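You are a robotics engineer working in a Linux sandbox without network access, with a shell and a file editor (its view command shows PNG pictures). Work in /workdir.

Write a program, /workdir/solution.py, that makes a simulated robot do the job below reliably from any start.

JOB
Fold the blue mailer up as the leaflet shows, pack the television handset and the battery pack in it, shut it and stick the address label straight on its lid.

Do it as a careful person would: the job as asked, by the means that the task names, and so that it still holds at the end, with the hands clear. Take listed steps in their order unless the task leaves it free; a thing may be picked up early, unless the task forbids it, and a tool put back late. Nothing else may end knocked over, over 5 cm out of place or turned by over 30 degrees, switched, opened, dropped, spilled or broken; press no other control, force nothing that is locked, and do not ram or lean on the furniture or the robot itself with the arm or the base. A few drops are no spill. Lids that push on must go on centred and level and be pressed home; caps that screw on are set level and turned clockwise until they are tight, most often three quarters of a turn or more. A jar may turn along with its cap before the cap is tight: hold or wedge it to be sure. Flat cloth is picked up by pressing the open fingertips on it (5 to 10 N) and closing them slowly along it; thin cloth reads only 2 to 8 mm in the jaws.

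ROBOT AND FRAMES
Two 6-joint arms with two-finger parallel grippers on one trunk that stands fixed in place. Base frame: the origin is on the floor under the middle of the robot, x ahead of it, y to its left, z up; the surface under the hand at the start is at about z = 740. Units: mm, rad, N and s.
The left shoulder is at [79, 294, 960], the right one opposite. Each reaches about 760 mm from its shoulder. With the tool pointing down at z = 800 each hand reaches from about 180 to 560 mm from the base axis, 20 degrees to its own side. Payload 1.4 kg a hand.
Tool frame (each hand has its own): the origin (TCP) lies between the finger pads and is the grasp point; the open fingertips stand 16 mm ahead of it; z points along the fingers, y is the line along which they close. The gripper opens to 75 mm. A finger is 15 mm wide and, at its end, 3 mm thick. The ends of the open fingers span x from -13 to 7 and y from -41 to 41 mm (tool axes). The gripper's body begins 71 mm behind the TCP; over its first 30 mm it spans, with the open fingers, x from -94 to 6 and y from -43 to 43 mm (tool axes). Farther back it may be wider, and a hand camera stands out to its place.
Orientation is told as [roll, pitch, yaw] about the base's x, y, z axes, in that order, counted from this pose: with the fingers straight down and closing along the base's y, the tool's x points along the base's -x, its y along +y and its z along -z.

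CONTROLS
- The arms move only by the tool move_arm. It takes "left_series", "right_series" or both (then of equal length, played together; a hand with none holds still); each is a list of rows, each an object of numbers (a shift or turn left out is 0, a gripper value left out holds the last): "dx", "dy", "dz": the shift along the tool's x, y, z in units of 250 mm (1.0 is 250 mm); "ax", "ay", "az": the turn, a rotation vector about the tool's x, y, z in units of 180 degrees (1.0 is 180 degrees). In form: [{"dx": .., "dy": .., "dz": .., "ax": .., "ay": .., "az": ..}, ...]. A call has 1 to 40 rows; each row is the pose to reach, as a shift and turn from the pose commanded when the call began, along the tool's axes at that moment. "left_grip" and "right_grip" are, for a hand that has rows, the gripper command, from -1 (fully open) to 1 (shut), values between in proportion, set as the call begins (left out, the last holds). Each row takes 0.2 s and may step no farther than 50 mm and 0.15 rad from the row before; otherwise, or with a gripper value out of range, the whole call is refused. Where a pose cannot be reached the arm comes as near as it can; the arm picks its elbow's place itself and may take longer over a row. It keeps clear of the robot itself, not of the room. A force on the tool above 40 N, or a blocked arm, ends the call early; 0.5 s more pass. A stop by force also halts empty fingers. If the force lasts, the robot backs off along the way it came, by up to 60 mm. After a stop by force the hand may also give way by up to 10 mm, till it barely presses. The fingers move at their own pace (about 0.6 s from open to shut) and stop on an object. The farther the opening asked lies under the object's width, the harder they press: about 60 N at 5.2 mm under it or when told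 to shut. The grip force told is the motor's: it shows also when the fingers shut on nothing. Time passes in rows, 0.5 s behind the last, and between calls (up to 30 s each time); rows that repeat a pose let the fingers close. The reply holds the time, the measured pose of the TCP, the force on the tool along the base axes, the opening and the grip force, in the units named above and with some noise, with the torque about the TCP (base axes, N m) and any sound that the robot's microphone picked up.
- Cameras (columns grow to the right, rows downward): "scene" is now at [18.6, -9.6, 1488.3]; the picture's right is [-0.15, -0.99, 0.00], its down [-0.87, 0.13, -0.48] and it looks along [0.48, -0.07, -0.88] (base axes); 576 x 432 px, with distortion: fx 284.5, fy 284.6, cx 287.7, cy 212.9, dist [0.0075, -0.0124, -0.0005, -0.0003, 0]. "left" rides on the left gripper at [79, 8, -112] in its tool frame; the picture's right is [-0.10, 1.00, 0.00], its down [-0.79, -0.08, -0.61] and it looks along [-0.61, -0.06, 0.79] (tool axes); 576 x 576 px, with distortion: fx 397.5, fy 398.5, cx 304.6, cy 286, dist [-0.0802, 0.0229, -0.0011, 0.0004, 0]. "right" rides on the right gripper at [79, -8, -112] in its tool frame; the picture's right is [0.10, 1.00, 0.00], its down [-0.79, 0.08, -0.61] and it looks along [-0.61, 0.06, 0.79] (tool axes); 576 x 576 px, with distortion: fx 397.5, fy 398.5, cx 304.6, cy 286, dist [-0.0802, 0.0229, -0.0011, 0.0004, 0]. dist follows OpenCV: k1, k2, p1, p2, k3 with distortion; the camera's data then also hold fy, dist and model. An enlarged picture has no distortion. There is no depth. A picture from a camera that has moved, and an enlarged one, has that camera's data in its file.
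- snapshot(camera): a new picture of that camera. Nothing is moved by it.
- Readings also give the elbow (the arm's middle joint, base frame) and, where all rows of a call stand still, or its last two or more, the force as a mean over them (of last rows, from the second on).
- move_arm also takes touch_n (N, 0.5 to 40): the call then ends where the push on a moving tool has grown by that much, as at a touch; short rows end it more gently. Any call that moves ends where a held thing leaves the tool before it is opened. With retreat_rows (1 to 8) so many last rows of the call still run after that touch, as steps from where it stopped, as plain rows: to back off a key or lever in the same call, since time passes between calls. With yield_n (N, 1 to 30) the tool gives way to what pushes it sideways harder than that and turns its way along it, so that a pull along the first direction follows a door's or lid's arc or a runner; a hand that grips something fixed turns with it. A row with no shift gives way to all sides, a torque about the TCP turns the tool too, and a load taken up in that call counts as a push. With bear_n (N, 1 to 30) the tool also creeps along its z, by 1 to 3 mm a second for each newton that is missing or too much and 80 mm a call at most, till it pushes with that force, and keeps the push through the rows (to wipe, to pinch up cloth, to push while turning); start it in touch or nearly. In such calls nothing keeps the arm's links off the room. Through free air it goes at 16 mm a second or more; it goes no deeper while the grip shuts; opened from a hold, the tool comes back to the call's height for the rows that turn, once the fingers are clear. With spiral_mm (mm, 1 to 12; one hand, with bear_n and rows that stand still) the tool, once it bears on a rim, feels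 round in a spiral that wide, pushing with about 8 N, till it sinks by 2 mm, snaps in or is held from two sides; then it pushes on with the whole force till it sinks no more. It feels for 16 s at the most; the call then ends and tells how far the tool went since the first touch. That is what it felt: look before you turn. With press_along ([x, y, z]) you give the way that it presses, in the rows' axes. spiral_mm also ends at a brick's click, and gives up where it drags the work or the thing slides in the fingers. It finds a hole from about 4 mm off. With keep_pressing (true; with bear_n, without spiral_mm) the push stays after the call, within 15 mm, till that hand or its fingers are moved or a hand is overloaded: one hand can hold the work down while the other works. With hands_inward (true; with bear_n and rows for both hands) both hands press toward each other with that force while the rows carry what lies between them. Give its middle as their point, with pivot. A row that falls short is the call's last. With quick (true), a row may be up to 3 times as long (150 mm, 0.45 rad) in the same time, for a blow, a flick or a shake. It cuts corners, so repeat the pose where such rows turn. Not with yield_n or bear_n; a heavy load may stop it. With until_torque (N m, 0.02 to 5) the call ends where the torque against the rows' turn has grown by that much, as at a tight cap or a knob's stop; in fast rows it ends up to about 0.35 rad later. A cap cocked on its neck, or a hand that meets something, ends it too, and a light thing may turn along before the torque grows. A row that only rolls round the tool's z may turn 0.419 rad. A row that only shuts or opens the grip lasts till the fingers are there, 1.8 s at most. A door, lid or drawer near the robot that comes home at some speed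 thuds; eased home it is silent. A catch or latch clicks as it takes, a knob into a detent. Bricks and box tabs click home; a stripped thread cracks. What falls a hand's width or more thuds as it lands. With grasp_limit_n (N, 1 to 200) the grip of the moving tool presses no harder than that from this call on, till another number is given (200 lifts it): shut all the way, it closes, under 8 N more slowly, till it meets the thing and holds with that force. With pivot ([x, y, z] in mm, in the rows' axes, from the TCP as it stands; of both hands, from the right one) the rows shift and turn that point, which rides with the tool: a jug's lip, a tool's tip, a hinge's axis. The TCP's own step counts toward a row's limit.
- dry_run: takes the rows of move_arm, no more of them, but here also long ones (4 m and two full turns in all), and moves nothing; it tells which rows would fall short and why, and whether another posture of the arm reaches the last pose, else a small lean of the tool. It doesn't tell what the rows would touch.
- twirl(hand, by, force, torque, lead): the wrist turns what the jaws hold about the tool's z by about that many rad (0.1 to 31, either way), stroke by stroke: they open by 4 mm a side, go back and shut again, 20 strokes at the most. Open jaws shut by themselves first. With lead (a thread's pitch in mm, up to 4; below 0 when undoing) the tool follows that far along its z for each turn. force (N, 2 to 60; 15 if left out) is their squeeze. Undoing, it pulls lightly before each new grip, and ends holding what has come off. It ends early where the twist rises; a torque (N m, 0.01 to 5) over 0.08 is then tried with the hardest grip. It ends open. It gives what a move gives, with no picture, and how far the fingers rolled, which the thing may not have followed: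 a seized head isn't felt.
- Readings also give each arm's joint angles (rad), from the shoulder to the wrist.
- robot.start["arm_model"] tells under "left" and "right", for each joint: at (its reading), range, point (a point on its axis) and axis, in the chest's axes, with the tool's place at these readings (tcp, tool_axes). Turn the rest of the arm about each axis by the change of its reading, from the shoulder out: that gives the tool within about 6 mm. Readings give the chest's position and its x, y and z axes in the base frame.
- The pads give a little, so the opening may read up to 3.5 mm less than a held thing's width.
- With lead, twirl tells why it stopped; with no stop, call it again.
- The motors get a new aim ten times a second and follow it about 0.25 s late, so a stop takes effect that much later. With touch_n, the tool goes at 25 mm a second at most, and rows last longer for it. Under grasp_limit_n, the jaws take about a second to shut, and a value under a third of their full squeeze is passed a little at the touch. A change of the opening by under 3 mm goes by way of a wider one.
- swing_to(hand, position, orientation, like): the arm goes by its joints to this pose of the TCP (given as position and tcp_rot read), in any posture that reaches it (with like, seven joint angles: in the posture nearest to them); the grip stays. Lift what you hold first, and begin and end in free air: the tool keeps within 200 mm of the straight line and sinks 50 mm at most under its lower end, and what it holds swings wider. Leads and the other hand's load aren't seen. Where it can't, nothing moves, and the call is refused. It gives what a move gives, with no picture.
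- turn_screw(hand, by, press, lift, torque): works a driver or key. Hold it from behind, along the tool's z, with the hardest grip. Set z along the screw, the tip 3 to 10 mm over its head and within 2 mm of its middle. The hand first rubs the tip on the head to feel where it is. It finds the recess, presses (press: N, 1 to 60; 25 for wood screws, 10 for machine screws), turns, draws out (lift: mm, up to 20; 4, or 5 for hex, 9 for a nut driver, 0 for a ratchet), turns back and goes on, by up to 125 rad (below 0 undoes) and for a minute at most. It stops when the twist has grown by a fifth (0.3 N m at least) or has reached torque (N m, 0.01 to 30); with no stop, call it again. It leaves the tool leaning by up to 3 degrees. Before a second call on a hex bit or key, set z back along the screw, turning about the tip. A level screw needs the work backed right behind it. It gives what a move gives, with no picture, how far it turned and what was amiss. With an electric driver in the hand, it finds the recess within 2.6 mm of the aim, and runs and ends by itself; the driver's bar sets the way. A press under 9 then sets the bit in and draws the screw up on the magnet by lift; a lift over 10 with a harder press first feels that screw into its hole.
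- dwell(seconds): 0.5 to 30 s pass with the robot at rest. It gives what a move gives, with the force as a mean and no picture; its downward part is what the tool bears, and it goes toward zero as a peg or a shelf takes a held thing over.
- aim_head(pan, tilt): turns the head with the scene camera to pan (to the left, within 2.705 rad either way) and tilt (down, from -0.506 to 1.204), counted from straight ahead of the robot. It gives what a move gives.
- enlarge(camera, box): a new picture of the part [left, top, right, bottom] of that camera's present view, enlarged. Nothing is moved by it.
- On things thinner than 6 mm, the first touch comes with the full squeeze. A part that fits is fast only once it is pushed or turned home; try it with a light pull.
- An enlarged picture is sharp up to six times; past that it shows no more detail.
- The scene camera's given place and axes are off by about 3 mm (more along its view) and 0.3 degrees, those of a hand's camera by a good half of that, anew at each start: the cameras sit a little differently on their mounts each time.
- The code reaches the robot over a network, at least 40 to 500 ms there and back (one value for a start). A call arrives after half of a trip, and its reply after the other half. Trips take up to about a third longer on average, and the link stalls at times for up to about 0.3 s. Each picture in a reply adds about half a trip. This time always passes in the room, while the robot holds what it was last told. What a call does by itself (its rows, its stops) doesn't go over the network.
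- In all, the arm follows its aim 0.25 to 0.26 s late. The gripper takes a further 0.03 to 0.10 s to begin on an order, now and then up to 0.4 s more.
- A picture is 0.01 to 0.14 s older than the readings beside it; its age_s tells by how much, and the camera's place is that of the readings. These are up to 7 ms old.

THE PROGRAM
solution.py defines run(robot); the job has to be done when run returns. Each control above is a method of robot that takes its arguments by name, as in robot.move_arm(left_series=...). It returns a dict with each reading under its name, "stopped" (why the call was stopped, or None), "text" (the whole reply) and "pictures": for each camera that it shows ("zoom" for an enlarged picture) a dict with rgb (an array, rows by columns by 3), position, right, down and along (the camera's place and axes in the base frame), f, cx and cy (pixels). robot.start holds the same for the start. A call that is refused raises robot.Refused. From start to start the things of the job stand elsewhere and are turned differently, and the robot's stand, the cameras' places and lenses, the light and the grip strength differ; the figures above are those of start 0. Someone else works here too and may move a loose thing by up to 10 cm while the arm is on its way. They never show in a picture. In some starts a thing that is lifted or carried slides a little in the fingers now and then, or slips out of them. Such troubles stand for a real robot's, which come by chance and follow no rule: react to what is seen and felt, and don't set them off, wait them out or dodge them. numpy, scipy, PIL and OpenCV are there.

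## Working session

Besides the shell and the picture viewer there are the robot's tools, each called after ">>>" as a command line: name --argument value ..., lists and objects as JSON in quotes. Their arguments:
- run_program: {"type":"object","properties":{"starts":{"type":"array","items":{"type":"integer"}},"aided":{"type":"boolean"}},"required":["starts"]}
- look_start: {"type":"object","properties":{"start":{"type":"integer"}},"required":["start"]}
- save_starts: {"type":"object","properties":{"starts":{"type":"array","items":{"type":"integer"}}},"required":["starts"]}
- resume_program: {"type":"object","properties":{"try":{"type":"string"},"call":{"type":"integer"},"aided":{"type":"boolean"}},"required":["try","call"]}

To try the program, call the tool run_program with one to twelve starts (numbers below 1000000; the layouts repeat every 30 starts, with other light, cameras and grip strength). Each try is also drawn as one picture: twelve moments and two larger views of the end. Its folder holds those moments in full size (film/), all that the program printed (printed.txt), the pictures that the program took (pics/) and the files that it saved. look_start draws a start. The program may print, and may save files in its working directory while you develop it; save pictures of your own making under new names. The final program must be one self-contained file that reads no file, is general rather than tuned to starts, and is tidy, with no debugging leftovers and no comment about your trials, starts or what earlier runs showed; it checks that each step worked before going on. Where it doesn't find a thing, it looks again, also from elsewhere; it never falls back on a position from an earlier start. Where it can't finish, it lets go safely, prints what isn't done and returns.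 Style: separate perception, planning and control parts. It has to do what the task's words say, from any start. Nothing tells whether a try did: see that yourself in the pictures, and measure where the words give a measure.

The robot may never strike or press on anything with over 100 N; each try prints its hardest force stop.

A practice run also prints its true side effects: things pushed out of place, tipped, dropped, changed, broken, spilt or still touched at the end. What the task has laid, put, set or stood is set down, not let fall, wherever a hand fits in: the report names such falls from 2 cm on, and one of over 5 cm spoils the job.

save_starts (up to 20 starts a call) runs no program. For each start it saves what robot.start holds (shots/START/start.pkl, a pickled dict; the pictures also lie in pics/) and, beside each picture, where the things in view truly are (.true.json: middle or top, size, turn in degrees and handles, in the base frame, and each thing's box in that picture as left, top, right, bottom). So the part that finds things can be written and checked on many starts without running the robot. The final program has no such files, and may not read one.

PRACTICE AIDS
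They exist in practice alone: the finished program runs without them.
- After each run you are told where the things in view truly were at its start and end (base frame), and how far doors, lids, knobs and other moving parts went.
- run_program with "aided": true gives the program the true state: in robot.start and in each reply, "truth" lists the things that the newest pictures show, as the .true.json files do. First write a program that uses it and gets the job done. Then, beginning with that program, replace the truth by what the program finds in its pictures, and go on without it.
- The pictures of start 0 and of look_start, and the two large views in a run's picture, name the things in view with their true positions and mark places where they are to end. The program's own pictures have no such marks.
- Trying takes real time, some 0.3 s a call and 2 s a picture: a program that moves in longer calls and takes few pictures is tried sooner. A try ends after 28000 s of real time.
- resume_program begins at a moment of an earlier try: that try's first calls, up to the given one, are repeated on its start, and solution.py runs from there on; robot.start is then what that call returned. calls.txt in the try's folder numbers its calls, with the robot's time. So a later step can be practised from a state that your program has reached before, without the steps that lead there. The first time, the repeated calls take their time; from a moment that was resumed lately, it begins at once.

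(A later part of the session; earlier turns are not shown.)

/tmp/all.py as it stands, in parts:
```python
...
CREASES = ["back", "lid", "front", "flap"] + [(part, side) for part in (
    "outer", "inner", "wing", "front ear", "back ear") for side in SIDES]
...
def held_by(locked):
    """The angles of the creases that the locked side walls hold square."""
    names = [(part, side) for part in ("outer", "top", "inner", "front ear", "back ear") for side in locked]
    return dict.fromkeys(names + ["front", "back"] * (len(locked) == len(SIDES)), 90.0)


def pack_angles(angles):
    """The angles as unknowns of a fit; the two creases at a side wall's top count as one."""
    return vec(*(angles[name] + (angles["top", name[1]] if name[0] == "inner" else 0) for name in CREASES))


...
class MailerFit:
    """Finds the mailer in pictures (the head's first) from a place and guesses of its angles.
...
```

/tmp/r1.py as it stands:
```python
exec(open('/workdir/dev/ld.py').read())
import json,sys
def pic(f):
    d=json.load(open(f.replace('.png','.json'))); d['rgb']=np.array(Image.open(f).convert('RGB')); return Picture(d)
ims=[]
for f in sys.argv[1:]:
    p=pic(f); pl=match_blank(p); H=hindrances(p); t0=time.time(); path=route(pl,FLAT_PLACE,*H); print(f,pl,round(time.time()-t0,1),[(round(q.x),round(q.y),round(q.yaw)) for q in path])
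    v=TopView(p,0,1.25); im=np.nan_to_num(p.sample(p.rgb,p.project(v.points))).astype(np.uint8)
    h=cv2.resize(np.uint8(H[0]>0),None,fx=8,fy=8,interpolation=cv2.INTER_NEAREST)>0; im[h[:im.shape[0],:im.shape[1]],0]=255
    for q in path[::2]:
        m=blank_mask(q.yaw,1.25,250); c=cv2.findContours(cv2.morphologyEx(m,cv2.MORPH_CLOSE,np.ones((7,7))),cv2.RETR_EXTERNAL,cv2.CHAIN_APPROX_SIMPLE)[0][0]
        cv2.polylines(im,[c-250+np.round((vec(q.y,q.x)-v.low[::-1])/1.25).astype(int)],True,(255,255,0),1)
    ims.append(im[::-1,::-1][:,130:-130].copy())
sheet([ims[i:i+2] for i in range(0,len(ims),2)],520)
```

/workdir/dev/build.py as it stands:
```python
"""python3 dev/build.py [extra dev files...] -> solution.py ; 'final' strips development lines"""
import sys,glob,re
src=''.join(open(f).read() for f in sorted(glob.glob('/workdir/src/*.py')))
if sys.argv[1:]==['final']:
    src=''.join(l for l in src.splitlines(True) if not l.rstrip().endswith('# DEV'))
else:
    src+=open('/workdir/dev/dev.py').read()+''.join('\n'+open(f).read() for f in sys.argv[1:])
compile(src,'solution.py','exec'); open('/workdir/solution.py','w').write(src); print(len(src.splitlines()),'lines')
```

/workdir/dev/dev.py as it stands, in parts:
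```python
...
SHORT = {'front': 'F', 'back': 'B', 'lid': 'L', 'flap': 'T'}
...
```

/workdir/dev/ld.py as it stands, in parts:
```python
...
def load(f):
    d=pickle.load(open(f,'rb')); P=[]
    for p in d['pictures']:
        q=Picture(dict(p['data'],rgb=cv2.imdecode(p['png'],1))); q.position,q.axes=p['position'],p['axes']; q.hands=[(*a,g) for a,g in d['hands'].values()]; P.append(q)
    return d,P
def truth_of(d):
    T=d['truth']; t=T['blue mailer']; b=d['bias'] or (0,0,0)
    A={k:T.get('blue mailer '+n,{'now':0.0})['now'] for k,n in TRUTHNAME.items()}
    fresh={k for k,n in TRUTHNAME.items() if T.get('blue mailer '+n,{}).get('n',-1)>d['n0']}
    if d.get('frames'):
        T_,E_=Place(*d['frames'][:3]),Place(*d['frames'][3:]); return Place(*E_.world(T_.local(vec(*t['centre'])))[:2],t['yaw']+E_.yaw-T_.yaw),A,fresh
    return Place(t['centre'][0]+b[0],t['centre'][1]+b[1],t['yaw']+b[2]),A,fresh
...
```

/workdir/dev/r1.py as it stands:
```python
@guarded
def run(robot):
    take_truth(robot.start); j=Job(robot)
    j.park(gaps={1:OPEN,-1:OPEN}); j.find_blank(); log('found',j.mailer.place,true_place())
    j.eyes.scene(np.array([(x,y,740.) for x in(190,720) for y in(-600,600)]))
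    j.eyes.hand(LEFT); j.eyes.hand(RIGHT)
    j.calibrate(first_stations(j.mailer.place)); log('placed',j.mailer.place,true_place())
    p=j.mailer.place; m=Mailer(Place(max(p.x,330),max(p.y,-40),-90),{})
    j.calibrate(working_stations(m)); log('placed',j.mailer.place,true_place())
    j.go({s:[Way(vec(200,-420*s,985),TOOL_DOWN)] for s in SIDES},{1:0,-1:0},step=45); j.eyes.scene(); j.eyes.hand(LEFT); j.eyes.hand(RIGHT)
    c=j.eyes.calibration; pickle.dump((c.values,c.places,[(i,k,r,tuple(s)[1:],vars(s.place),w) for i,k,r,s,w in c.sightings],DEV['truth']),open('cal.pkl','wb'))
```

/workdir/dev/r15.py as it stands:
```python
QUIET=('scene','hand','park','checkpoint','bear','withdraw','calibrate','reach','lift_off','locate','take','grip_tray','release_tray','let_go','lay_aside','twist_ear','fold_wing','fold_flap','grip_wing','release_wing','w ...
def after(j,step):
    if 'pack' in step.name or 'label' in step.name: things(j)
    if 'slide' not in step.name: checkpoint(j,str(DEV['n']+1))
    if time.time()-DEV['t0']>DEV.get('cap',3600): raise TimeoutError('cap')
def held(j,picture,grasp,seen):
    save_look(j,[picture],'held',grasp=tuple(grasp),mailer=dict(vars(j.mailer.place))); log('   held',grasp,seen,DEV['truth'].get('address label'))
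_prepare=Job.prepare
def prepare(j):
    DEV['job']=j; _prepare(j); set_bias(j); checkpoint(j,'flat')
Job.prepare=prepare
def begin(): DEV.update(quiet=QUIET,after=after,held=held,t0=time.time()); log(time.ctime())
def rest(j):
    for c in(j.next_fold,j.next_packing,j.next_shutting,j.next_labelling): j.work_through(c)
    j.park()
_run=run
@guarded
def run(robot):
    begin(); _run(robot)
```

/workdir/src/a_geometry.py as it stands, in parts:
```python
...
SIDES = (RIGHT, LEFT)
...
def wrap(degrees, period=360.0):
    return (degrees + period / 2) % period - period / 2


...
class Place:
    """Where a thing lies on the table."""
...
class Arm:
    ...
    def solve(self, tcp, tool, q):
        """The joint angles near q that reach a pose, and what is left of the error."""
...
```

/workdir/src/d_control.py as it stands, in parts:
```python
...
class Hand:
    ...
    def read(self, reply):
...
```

```bash
cd /workdir; python3 dev/build.py dev/aided.py dev/r15.py; cat > /tmp/q1.py <<'E'
exec(open('/workdir/dev/ld.py').read())
import time,sys
fs=sorted(glob.glob('/workdir/runs/084_start2/look_*.pkl'))
print(len(fs))
for f in fs[10::3]:
    d,P=load(f); t,A,fresh=truth_of(d)
    pl=Place(**d['prior'][0]); an=d['prior'][1]
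    locked={s for s in SIDES if d['got'][1]['outer',s]>80 and d['got'][1]['inner',s]>75}
    t0=time.time()
    place,angles,ag=MailerFit(P,pl,[an,{**an,**d['expected']}],held_by(locked)).solve(0)
    print(f[-8:],locked,round(time.time()-t0,1),np.round([place.x-t.x,place.y-t.y,wrap(place.yaw-t.yaw)],1),round(ag,2),{SHORT[k]:(round(a),round(b)) for k,a,b in zip(CREASES,pack_angles(angles),pack_angles(A)) if k in fresh and abs(a-b)>6})
E
python3 /tmp/q1.py; python3 /tmp/r1.py runs/084_start17/pics/0{37,49,63,78}_scene.png; ls runs/084_start2/*.pkl | grep -v look_ | head -40
```

```text
2717 lines
41
0241.pkl set() 2.5 [-0.4 -1.  -0.3] 0.99 {}
0311.pkl {1} 1.9 [-0.4 -0.5 -0.3] 1.0 {}
0365.pkl {1, -1} 1.2 [ 5.1 -1.   0.3] 0.99 {}
0401.pkl {1, -1} 0.8 [ 4.1 -2.5  0.3] 0.99 {'B': (90, 83), 'L': (-37, -30), 'F': (90, 83)}
0422.pkl {1, -1} 0.9 [ 5.1 -3.   0.5] 0.98 {'B': (90, 83), 'L': (-40, -30), 'F': (90, 83)}
0447.pkl {1, -1} 1.6 [ 2.5 -0.5  0.3] 0.99 {}
0470.pkl {1, -1} 0.9 [-0.6  0.5 -0.5] 1.0 {'B': (90, 83), 'L': (-46, -33), 'F': (90, 83)}
0497.pkl {1, -1} 1.1 [-0.5  0.5 -0.3] 0.99 {}
0539.pkl {1, -1} 1.1 [-0.5 -0.5 -0.1] 1.0 {}
0589.pkl {1, -1} 1.0 [-1.  -0.5  0.1] 1.0 {}
0623.pkl {1, -1} 1.0 [-1.  -0.5  0.1] 0.99 {}
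runs/084_start17/pics/037_scene.png Place(x=np.float64(455.0), y=np.float64(-75.0), yaw=np.float64(114.0)) 0.0 [(455, -75, 114), (450, -60, 120), (440, -40, 130), (440, -20, 130), (430, 0, 140), (410, 20, 160), (400, 30, 180), (400, 30, 200), (380, 30, 220), (360, 40, 240), (340, 50, 250), (320, 60, 260), (300, 70, 270)]
runs/084_start17/pics/049_scene.png Place(x=np.float64(415.0), y=np.float64(-15.0), yaw=np.float64(150.0)) 0.0 [(415, -15, 150), (410, 0, 150), (410, 20, 160), (400, 30, 180), (400, 30, 200), (380, 30, 220), (360, 40, 240), (340, 50, 250), (320, 60, 260), (300, 70, 270)]
runs/084_start17/pics/063_scene.png Place(x=np.float64(420.0), y=np.float64(50.0), yaw=np.float64(171.0)) 0.0 [(420, 50, 171), (400, 30, 180), (400, 30, 200), (380, 30, 220), (360, 40, 240), (340, 50, 250), (320, 60, 260), (300, 70, 270)]
runs/084_start17/pics/078_scene.png Place(x=np.float64(405.0), y=np.float64(55.0), yaw=np.float64(-165.0)) 0.1 [(405, 55, -165), (390, 40, -150), (370, 40, -130), (350, 40, -120), (330, 40, -110), (310, 60, -90), (300, 70, -90)]
runs/084_start2/ck_123.pkl
runs/084_start2/ck_139.pkl
runs/084_start2/ck_156.pkl
runs/084_start2/ck_167.pkl
runs/084_start2/ck_191.pkl
runs/084_start2/ck_202.pkl
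runs/084_start2/ck_226.pkl
runs/084_start2/ck_242.pkl
runs/084_start2/ck_272.pkl
runs/084_start2/ck_302.pkl
runs/084_start2/ck_312.pkl
runs/084_start2/ck_328.pkl
runs/084_start2/ck_349.pkl
runs/084_start2/ck_366.pkl
runs/084_start2/ck_383.pkl
runs/084_start2/ck_402.pkl
runs/084_start2/ck_418.pkl
runs/084_start2/ck_431.pkl
runs/084_start2/ck_440.pkl
runs/084_start2/ck_466.pkl
runs/084_start2/ck_479.pkl
runs/084_start2/ck_498.pkl
runs/084_start2/ck_513.pkl
runs/084_start2/ck_528.pkl
runs/084_start2/ck_540.pkl
runs/084_start2/ck_565.pkl
runs/084_start2/ck_577.pkl
runs/084_start2/ck_590.pkl
runs/084_start2/ck_602.pkl
runs/084_start2/ck_611.pkl
runs/084_start2/ck_624.pkl
runs/084_start2/ck_78.pkl
runs/084_start2/ck_94.pkl
runs/084_start2/ck_flat.pkl
runs/084_start2/label_above_0552.pkl
runs/084_start2/pinned_0557.pkl
runs/084_start2/thing_0017.pkl
runs/084_start2/thing_0019.pkl
runs/084_start2/thing_0021.pkl
runs/084_start2/thing_0023.pkl
```

```bash
cd /workdir; cat src/g_pack.py src/h_label.py
```

```text
    # ---- packing ----

    def choose_grasp(self, place, across, pitches):
        hand = self.hands[LEFT]
        return next((grasp for grasp in grasps(place, across, pitches)
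                     if hand.slack(on_thing(place.origin, grasp)) > 6), None)

    def take(self, thing, place, across, pitches):
        """Go down to a thing, looking on the way, and grip it; tell its place and the grasp."""
        heights = [115, 42]
        for _ in range(6):
            grasp = self.choose_grasp(place, across, pitches)
            if grasp is None:
                raise Setback(f"the {thing.name} is out of reach")
            way = on_thing(place.origin, grasp)
            if not heights:
                break
            self.go({LEFT: [self.overhead(LEFT, way, heights[0])]}, {LEFT: OPEN}, step=45, free=True)
            seen = self.locate_closely(thing, place)
            if seen is None:
                raise Setback(f"the {thing.name} is no longer where it was")
            heights = heights[1:] if seen.distance(place) < 30 else [115, 42]
            place = seen
        else:
            raise Setback(f"the {thing.name} does not lie still")
        self.go({LEFT: [way.moved(UP * 24), way.moved(rows=3)]}, {LEFT: min(grasp.width + 24, OPEN)})
        self.go({LEFT: [way.moved(rows=5)]}, {LEFT: 0}, grasp_limit_n=40)
        if abs(self.hands[LEFT].gap + 1.5 - grasp.width) > 4.5:
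            self.let_go(OPEN)
            raise Setback(f"the fingers missed the {thing.name}")
        self.carried = thing, grasp
        return place, grasp

    def let_go(self, gap):
        way, self.carried = self.hands[LEFT].way, None
        self.go({LEFT: [way.moved(rows=3)]}, {LEFT: min(gap, OPEN)}, grasp_limit_n=200)
        self.go({LEFT: [way.moved(-85 * way.axes @ UP)]})

    def stow(self, thing, place):
        """Lay a thing aside, within easy reach and out of the mailer's way."""
        place, grasp = self.take(thing, place, WIDTHS[thing], (0, 14, -14, 28, -26, 42, 54))
        self.lay_aside(place.world(UP * 42))

    def lay_aside(self, start):
        thing, grasp = self.carried
        others = {other: place for other, place in self.things.items()
                  if other not in self.packed | {thing, LABEL}}
        spot = free_spot(thing, others,
                         lambda point: self.hands[LEFT].slack(on_thing(point, grasp._replace(camera=180))) > 3)
        ways = carrying([start, vec(*spot, TABLE + 42)], grasp, 180)
        down = ways[-1].moved(-UP * 42)
        self.go({LEFT: ways + [down.moved(UP * 6), down.moved(force=-3 * UP, rows=3)]}, step=35)
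        self.let_go(grasp.width + 14)
        self.things[thing] = Place(*spot, 180 + 90 * (grasp.width == thing.length))

    def pack(self, thing, place):
        """The handset goes along the back wall and the battery pack in front of it."""
        mailer = self.mailer
        across, pitch, camera, first, last, roll = PACKING[thing]
        place, grasp = self.take(thing, place, across, (pitch,))
        points = [place.world(UP * 25), mailer.place.world((-150, first, 78)),
                  mailer.place.world((0, first, 78))]
        if mailer.place.local(place.origin)[1] > 30:
            points.insert(1, mailer.place.world((-230, 0, 45)))
        ways = carrying(points, grasp, (mailer.place.yaw + camera) % 360)
        lean = turn(mailer.place.axes @ U, roll)
        above = replace(ways[-1], axes=lean @ ways[-1].axes)
        floor = UP * (CARD + thing.width / 2 * sin(roll) - 78)
        ahead = mailer.place.axes @ V * (last - first)
        self.go({LEFT: ways + [above.moved(rows=3)]}, step=35)
        self.go({LEFT: [above.moved(floor + UP * 26), above.moved(floor + UP * 24 + ahead, rows=3),
                        above.moved(floor + UP * 4 + ahead), above.moved(floor + ahead, -3 * UP, 3)]}, step=15)
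        self.let_go(grasp.width + 9)

    # ---- the lid ----

    def grip_tray(self, side):
        mailer = self.mailer
        self.reach({side: on_side_wall(mailer, side, 80)}, {side: 44})
        self.go({side: [on_side_wall(mailer, side)]}, step=15)
        self.go({side: [on_side_wall(mailer, side).moved(rows=5)]}, {side: 0}, grasp_limit_n=40)
        if not 4 < self.hands[side].gap < 12:
            raise Setback("the fingers missed the tray's wall")
        self.holder = side

    def slide_tray(self, goal):
        place, side = self.mailer.place, self.holder
        start = vec(place.x, place.y, place.yaw)
        change = vec(goal.x - place.x, goal.y - place.y, wrap(goal.yaw - place.yaw))
        self.go({side: [on_side_wall(Mailer(Place(*start + change * share), {}), side).moved(force=-2 * UP)
                        for share in (0, 0.25, 0.5, 0.75, 1)]}, step=20)
        self.mailer.place = goal
        DEV["place"] = goal  # DEV

    def release_tray(self):
        side, self.holder = self.holder, None
        self.go({side: [self.hands[side].way.moved(rows=3)]}, {side: 26}, grasp_limit_n=200)
        self.lift_off([side], 55)

    def bring_tray(self, goal, holder=None):
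        """Slide the tray to a place, by a given hand that goes on holding it or else by either."""
        def ease(side):
            return (side in self.locked, min(self.hands[side].slack(on_side_wall(Mailer(place, {}), side, 80))
                                             for place in (self.mailer.place, goal)))

        if holder is not None and self.holder != holder and (self.holder or ease(holder)[1] < 6):
            return self.bring_tray(SHUT_PLACE)
        if self.holder is None:
            self.grip_tray(holder or max(SIDES, key=ease))
        self.slide_tray(goal)
        if holder is None:
            self.release_tray()

    def fold_flap(self):
        mailer, rest = self.mailer, self.mailer.angles["flap"]
        grip = on_flap(mailer, rest, 0)
        self.go({RIGHT: [grip.moved(-70 * grip.axes @ UP)]}, {RIGHT: 36}, step=45, free=True)
        self.go({RIGHT: [grip]}, step=15)
        self.go({RIGHT: [grip.moved(rows=5)]}, {RIGHT: 0}, grasp_limit_n=25)
        self.go({RIGHT: [on_flap(mailer, angle) for angle in between(rest, FLAP_FOLD)]})
        self.body.wait(10)
        self.go({RIGHT: [on_flap(mailer, 90, 0.7), on_flap(mailer, 66, 0)]})
        self.go({}, {RIGHT: 18}, grasp_limit_n=200)
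        free = self.hands[RIGHT].way
        self.go({RIGHT: [free.moved(-70 * free.axes @ UP)]}, free=True)

    def fold_wing(self, side):
        """Take a wing in the fingers and turn it past upright."""
        mailer, rest = self.mailer, self.mailer.angles["wing", side]
        grip = on_raised_wing(mailer, side, max(rest, 28))
        astride = grip.moved((on_raised_wing(mailer, side, rest).point - grip.point) * 1.5)
        self.go({side: [astride.moved(-55 * grip.axes @ UP)]}, {side: 46}, step=45, free=True)
        self.go({side: [astride]}, step=15)
        self.go({side: [grip.moved(rows=5)]}, {side: 0}, grasp_limit_n=25)
        self.go({side: [on_raised_wing(mailer, side, angle) for angle in between(max(rest, 28), WING_FOLD)]})
        self.body.wait(4)
        self.go({side: [on_raised_wing(mailer, side, angle) for angle in between(WING_FOLD, 58)]})
        self.go({}, {side: 18}, grasp_limit_n=200)
        free = self.hands[side].way
        self.go({side: [free.moved(-70 * free.axes @ UP)]}, free=True)

    def flatten_wing(self, side):
        """Push a wing over with one finger, and squeeze it onto the lid with both."""
        mailer, name, holder = self.mailer, ("wing", side), self.hands[-side].way
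        lever, rest = 33, mailer.angles[name]
        ways = [astride_lid(mailer, side, -lever * cos(angle), lever * sin(angle), 54,
                            0.6 * crease_moment(name, angle, rest) / lever)
                for angle in (rest, *between(rest, 100))]
        before = ways[0].moved(mailer.place.axes @ U * side * 22)
        outside = before.moved(-55 * before.axes @ UP)
        self.go({side: [outside]}, {side: 54}, step=45, free=True)
        self.go({side: [before] + ways, -side: [holder] + [resisting(holder, way) for way in ways]}, step=15)
        ways = [astride_lid(mailer, side, ahead, 33, 38, push) for ahead, push in ((14, 2), (32, 1.3))]
        self.body.insist({side: ways, -side: [resisting(holder, way) for way in ways]}, {side: 38}, step=15)
        self.body.insist({side: [astride_lid(mailer, side, 28, 1, 0).moved(rows=12)], -side: [holder]},
                         {side: FLAT_GAP})
        self.body.insist({side: [astride_lid(mailer, side, 10, 36, 50), before, outside]}, {side: 54})

    def hold_tray(self, side, v):
        holder = on_wall_top(self.mailer, side, v)
        self.reach({side: holder.moved(UP * 14)}, {side: 0})
        self.bear({side: holder})
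        return holder

    def crease_lid(self):
        """Bring the lid down with its wings inside and its flap outside, so that it stays low."""
        mailer, spot = self.mailer, (-18, 188)
        slope = mailer.angles["back"] + mailer.angles["lid"]
        start = on_lid(mailer, slope, spot, 0, 30)
        self.go({LEFT: [start.moved(mailer.place.axes @ U * -80)]}, {LEFT: 0}, step=45, free=True)
        self.hold_tray(RIGHT, 2)
        self.go({LEFT: [start] + [on_lid(mailer, a, spot) for a in between(slope, 171)]}, step=15)
        DEV.get("hook", lambda *_: 0)("over")  # DEV
        self.body.wait(12)
        clear = on_lid(mailer, 118, spot, 0, 6)
        self.go({LEFT: [on_lid(mailer, 150, spot, 0.4), on_lid(mailer, 130, spot, 0), clear,
                        clear.moved(-70 * clear.axes @ UP)]}, step=20)
        self.lift_off([RIGHT], 15)

    def tuck_flap(self):
        """One hand guides the flap in behind the front wall, the other holds and then presses."""
        mailer, rest = self.mailer, self.mailer.angles["flap"]
        first = astride_flap(mailer, 140, rest, 36, 0).moved(mailer.place.axes @ vec(0, 8, 18))
        self.go({RIGHT: [first.moved(mailer.place.axes @ vec(70, 0, 30)), first.moved(UP * 28)]},
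                {RIGHT: TUCK_GAP}, step=45, free=True)
        holder = self.hold_tray(LEFT, -12)
        ways = [first] + [astride_flap(mailer, 140, angle, np.interp(angle, (60, 100), (36, 43)), 0.8, 0.5)
                          for angle in (rest, *between(rest, 110, 10))]
        self.go({RIGHT: ways, LEFT: [resisting(holder, way) for way in ways]}, step=8)
        DEV.get("hook", lambda *_: 0)("pushed")  # DEV
        self.go({RIGHT: [astride_flap(mailer, *way) for way in
                         ((147, 112, 42, 0.8, 1), (154, 110, 37, 0.7, 1.5), (160, 103, 28, 0.4, 2))]}, step=4)
        DEV.get("hook", lambda *_: 0)("tucked")  # DEV
        self.go({RIGHT: [astride_flap(mailer, *way) for way in ((166, 92, 18, 0, 3), (172, 85, 7, 0, 4))]}, step=4)
        self.lift_off([LEFT], 45)
        self.go({RIGHT: [astride_flap(mailer, 180, 80, 0, 0, 12).moved(force=-12 * UP, rows=8)]})
        DEV.get("hook", lambda *_: 0)("shut")  # DEV
        self.body.wait(10)
        self.lift_off([RIGHT])

    # ---- the label ----

    def choose_label_grasp(self, label):
        """A grasp that the right hand reaches both at the feeder and at the box, and the box's place."""
        slack = self.hands[RIGHT].slack
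        for grasp, place in label_grasps():
            ways = on_label(label, grasp)
            ways += [ways[-1].moved(70 * UP)]
            ways += [laying_label(Mailer(replace(place, yaw=place.yaw + off), {}), grasp, slope)
                     for off in (-7, 7) for slope in (46, 10)]
            if all(slack(way) > 6 for way in ways):
                return grasp, place
        raise Setback("the label is out of reach")

    def turn_box(self, goal):
        goal = replace(goal, yaw=self.mailer.place.yaw + wrap(goal.yaw - self.mailer.place.yaw))
        self.slide([self.mailer.place, goal], {side: vec(76 * side, 0, LABEL_SPOT[2]) for side in SIDES}, 26)
        self.mailer.place = goal

    def take_label(self, label, grasp):
        before, astride, lifting, shut = on_label(label, grasp)
        self.go({RIGHT: [before.moved(UP * 40), before]}, {RIGHT: 40}, step=45, free=True)
        self.go({RIGHT: [astride.moved(rows=3)]}, step=12)
        self.go({RIGHT: [lifting.moved(rows=2)]}, {RIGHT: 22})
        self.go({RIGHT: [shut.moved(rows=5)]}, {RIGHT: 0}, grasp_limit_n=200)
        self.go({RIGHT: [shut.moved(label.axes @ vec(24, 0, 75))]}, step=7)

    def straighten_label(self, grasp):
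        """Hold the label over the lid, and tell the grasp as the head sees it."""
        hand, above = self.hands[RIGHT], laying_label(self.mailer, grasp, 46)
        self.go({RIGHT: [above.moved(UP * 45), above.moved(UP * 22)]}, free=True)
        picture = self.eyes.scene(Shape(self.mailer.place, self.mailer.angles).corners + 30 * UP)
        seen = label_in_hand(picture, hand.point(), hand.pose()[1] @ turn(V, -grasp.skew))
        DEV.get("held", lambda *_: 0)(self, picture, grasp, seen)  # DEV
        if seen is None:
            return grasp
        shift, turned = seen
        return grasp._replace(skew=grasp.skew - turned * (abs(turned) > 2.5), shift=np.clip(shift, -15, 15))

    def lay_label(self, grasp):
        """Set the label's far end on the lid, roll it down and pin it while the fingers leave."""
        mailer, back = self.mailer, self.mailer.place.axes @ -V
        above = laying_label(mailer, grasp, 46)
        pin = mailer.way(LABEL_SPOT + vec(-8, 18, 0), tool(-U, 48, unit(U - 0.3 * V)))
        self.go({RIGHT: [above.moved(UP * 12)], LEFT: [pin.moved(mailer.place.axes @ vec(-110, 30, 60))]},
                {LEFT: 0}, free=True)
        self.go({RIGHT: [above] + [laying_label(mailer, grasp, slope) for slope in between(46, 11, 8)]}, step=5)
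        self.go({LEFT: [pin.moved(UP * 22)]}, free=True)
        self.bear({LEFT: pin}, 7)
        way = self.hands[RIGHT].way
        self.body.insist({RIGHT: [way.moved(rows=3)]}, {RIGHT: 14})
        self.body.insist({RIGHT: [way.moved(back * 26), way.moved(back * 36 + UP * 25)]}, step=6)
        self.lift_off(SIDES, 35)

    def stick_label(self, grasp):
        label = self.things.pop(LABEL)
        self.go({RIGHT: [on_label(label, grasp)[0].moved(UP * 50)]}, {RIGHT: OPEN}, step=45, free=True)
        self.take_label(self.locate_closely(LABEL, label) or self.locate(LABEL), grasp)
        self.things.pop(LABEL, None)
        self.lay_label(self.straighten_label(grasp))

    def rub_label(self):
        """Hold the box and stroke the label down, lane by lane from its far end."""
        holder, ways = rubbing(self.mailer, self.label)
        self.reach({LEFT: holder.moved(UP * 16), RIGHT: ways[0].moved(UP * 16)}, dict.fromkeys(SIDES, 0))
        self.bear({LEFT: holder, RIGHT: ways[0]})
        self.go({RIGHT: ways}, step=12)
        self.lift_off(SIDES)
        self.rubbed = True
```

View /workdir/pics/s.png

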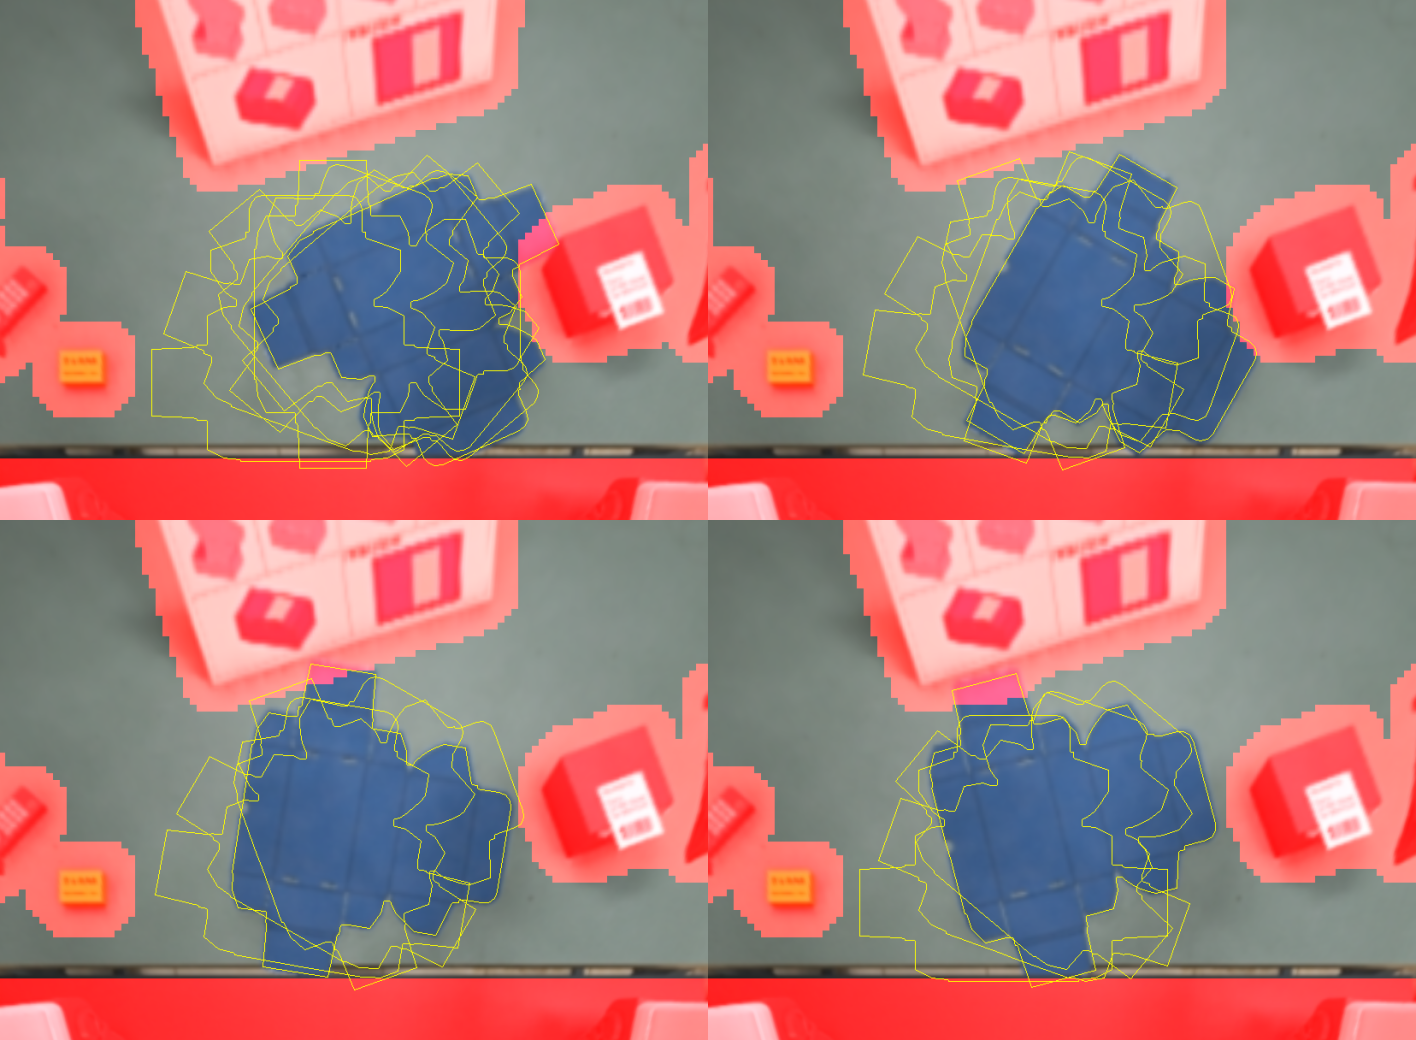

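```bash
cd /workdir; cat /tmp/g1.py; sed -n '/^def kin/,/^def [a-z]*(/p' dev/h.py | head -60; grep -n "^def \|^class " dev/h.py; cat /tmp/s2.py
```

```text
exec(open('/workdir/dev/h.py').read())
sim,j=kin(Place(300,70,-90),{})
for thing in (HANDSET,BATTERY):
  print(thing.name)
  for x in (200,220,240,260,300,520,580,640):
    o=f'{x}: '
    for y in (60,190,300,420,520):
        r=''
        for yaw in range(0,180,30):
            g=j.choose_grasp(Place(x,y,yaw),WIDTHS[thing],(0,14,-14,28,-26,42))
            if g is None: r+='.'; continue
            ok=all(j.hands[LEFT].slack(on_thing(vec(a,b,TABLE),g._replace(camera=180)))>3 for a,b in((335,378),(475,378),(385,440)))
            r+={0:'0',14:'1',28:'2',42:'3',-14:'a',-26:'b'}[g.pitch] if ok else '!'
        o+=r+'  '
    print(o)
def kin(place,angles,items=()):
    sim=Kin(place,items); j=Job(sim); sim.job=j; sim.goal={}; rows0=j.body._rows
    def rows(ways,l):
        r=rows0(ways,l)
        for s in r: sim.goal[HAND_NAME[s]]=r[s][-1].goal
        return r
    j.body._rows=rows; j.park(gaps={1:0,-1:0}); sim.set_angles(angles); j.look(); return sim,j
Kin.__name__='Sim'
def scan(tag,angles,f,places):
7:def film(sim,calls=None,n=12,eye=(-250,-420,330),at=(0,20,50),cols=4,size=(380,300),f=560,out='/workdir/pics/s.png',place=None,times=None):
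13:class Eyes:
15:def keep(sim,j,name):
17:def back(sim,j,name):
23:class Kin(Sim):
30:def kin(place,angles,items=()):
38:def scan(tag,angles,f,places):
exec(open('/workdir/dev/ld.py').read())
import traceback,sys
os.chdir('/tmp')
sim,j=kin(FLAT_PLACE,{}); DEV['job']=j; j.take_stock=lambda p:0
near={}; WY={}
_cr=check_rows
def check_rows(body,rows):
    _cr(body,rows); f=sys._getframe(2)
    while f.f_code.co_name in('go','insist','reach','bear','lift_off','<lambda>'): f=f.f_back
    for s in rows:
        y=max(-s*body.hands[s].arm.chain(r.goal)[2][2:,1].min() if s>0 else body.hands[s].arm.chain(r.goal)[2][2:,1].max() for r in rows[s][len(rows[s])//3:])
        e=round(np.degrees(min(body.hands[s].arm.solve(r.tcp,r.axes,r.goal)[0][2] for r in rows[s])))
        if e<50: k=HAND_NAME[s]+' elbow '+f.f_code.co_name; WY[k]=min(WY.get(k,99),e)
        if s<0 and y>400: WY[f.f_code.co_name]=max(WY.get(f.f_code.co_name,0),round(y))
def log(*a):
    if str(a[0]).strip()=='NEAR':
        for k,v in a[1].items(): near[k]=min(near.get(k,99),v[0])
    elif str(a[0]).startswith(('---','!!!')): print(str(a[0]).split('(')[0],*a[1:],end=' ')
def look(expected={}):
    j.withdraw(); j.mailer.angles.update(expected|held_by(j.locked))
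    if expected.get(('inner',1),0)==90 or expected.get(('inner',-1),0)==90: j.body.clicks=2
    if "label" in STEP[0] and LABEL not in j.things: j.label=Place(22,0,0)
    print(near or '',WY or ''); near.clear(); WY.clear()
j.look=look; LP=Place(400,-420,200); STEP=['']
j.locate=lambda t:j.things.setdefault(t,LP if t is LABEL else Place(385,378,180)); j.straighten_label=lambda g:g; j.locate_closely=lambda t,n:n
Hand.push=lambda s:s.way.force*3
def grip(side): j.holder=side; j.reach({side:on_side_wall(j.mailer,side,80)},{side:44})
j.grip_tray=grip
def fetch(t): j.packed.add(t)
j.fetch=fetch
for c in(j.next_fold,j.next_packing,j.next_shutting,j.next_labelling):
    STEP[0]=c.__name__
    try: j.work_through(c)
    except Exception: traceback.print_exc()
```

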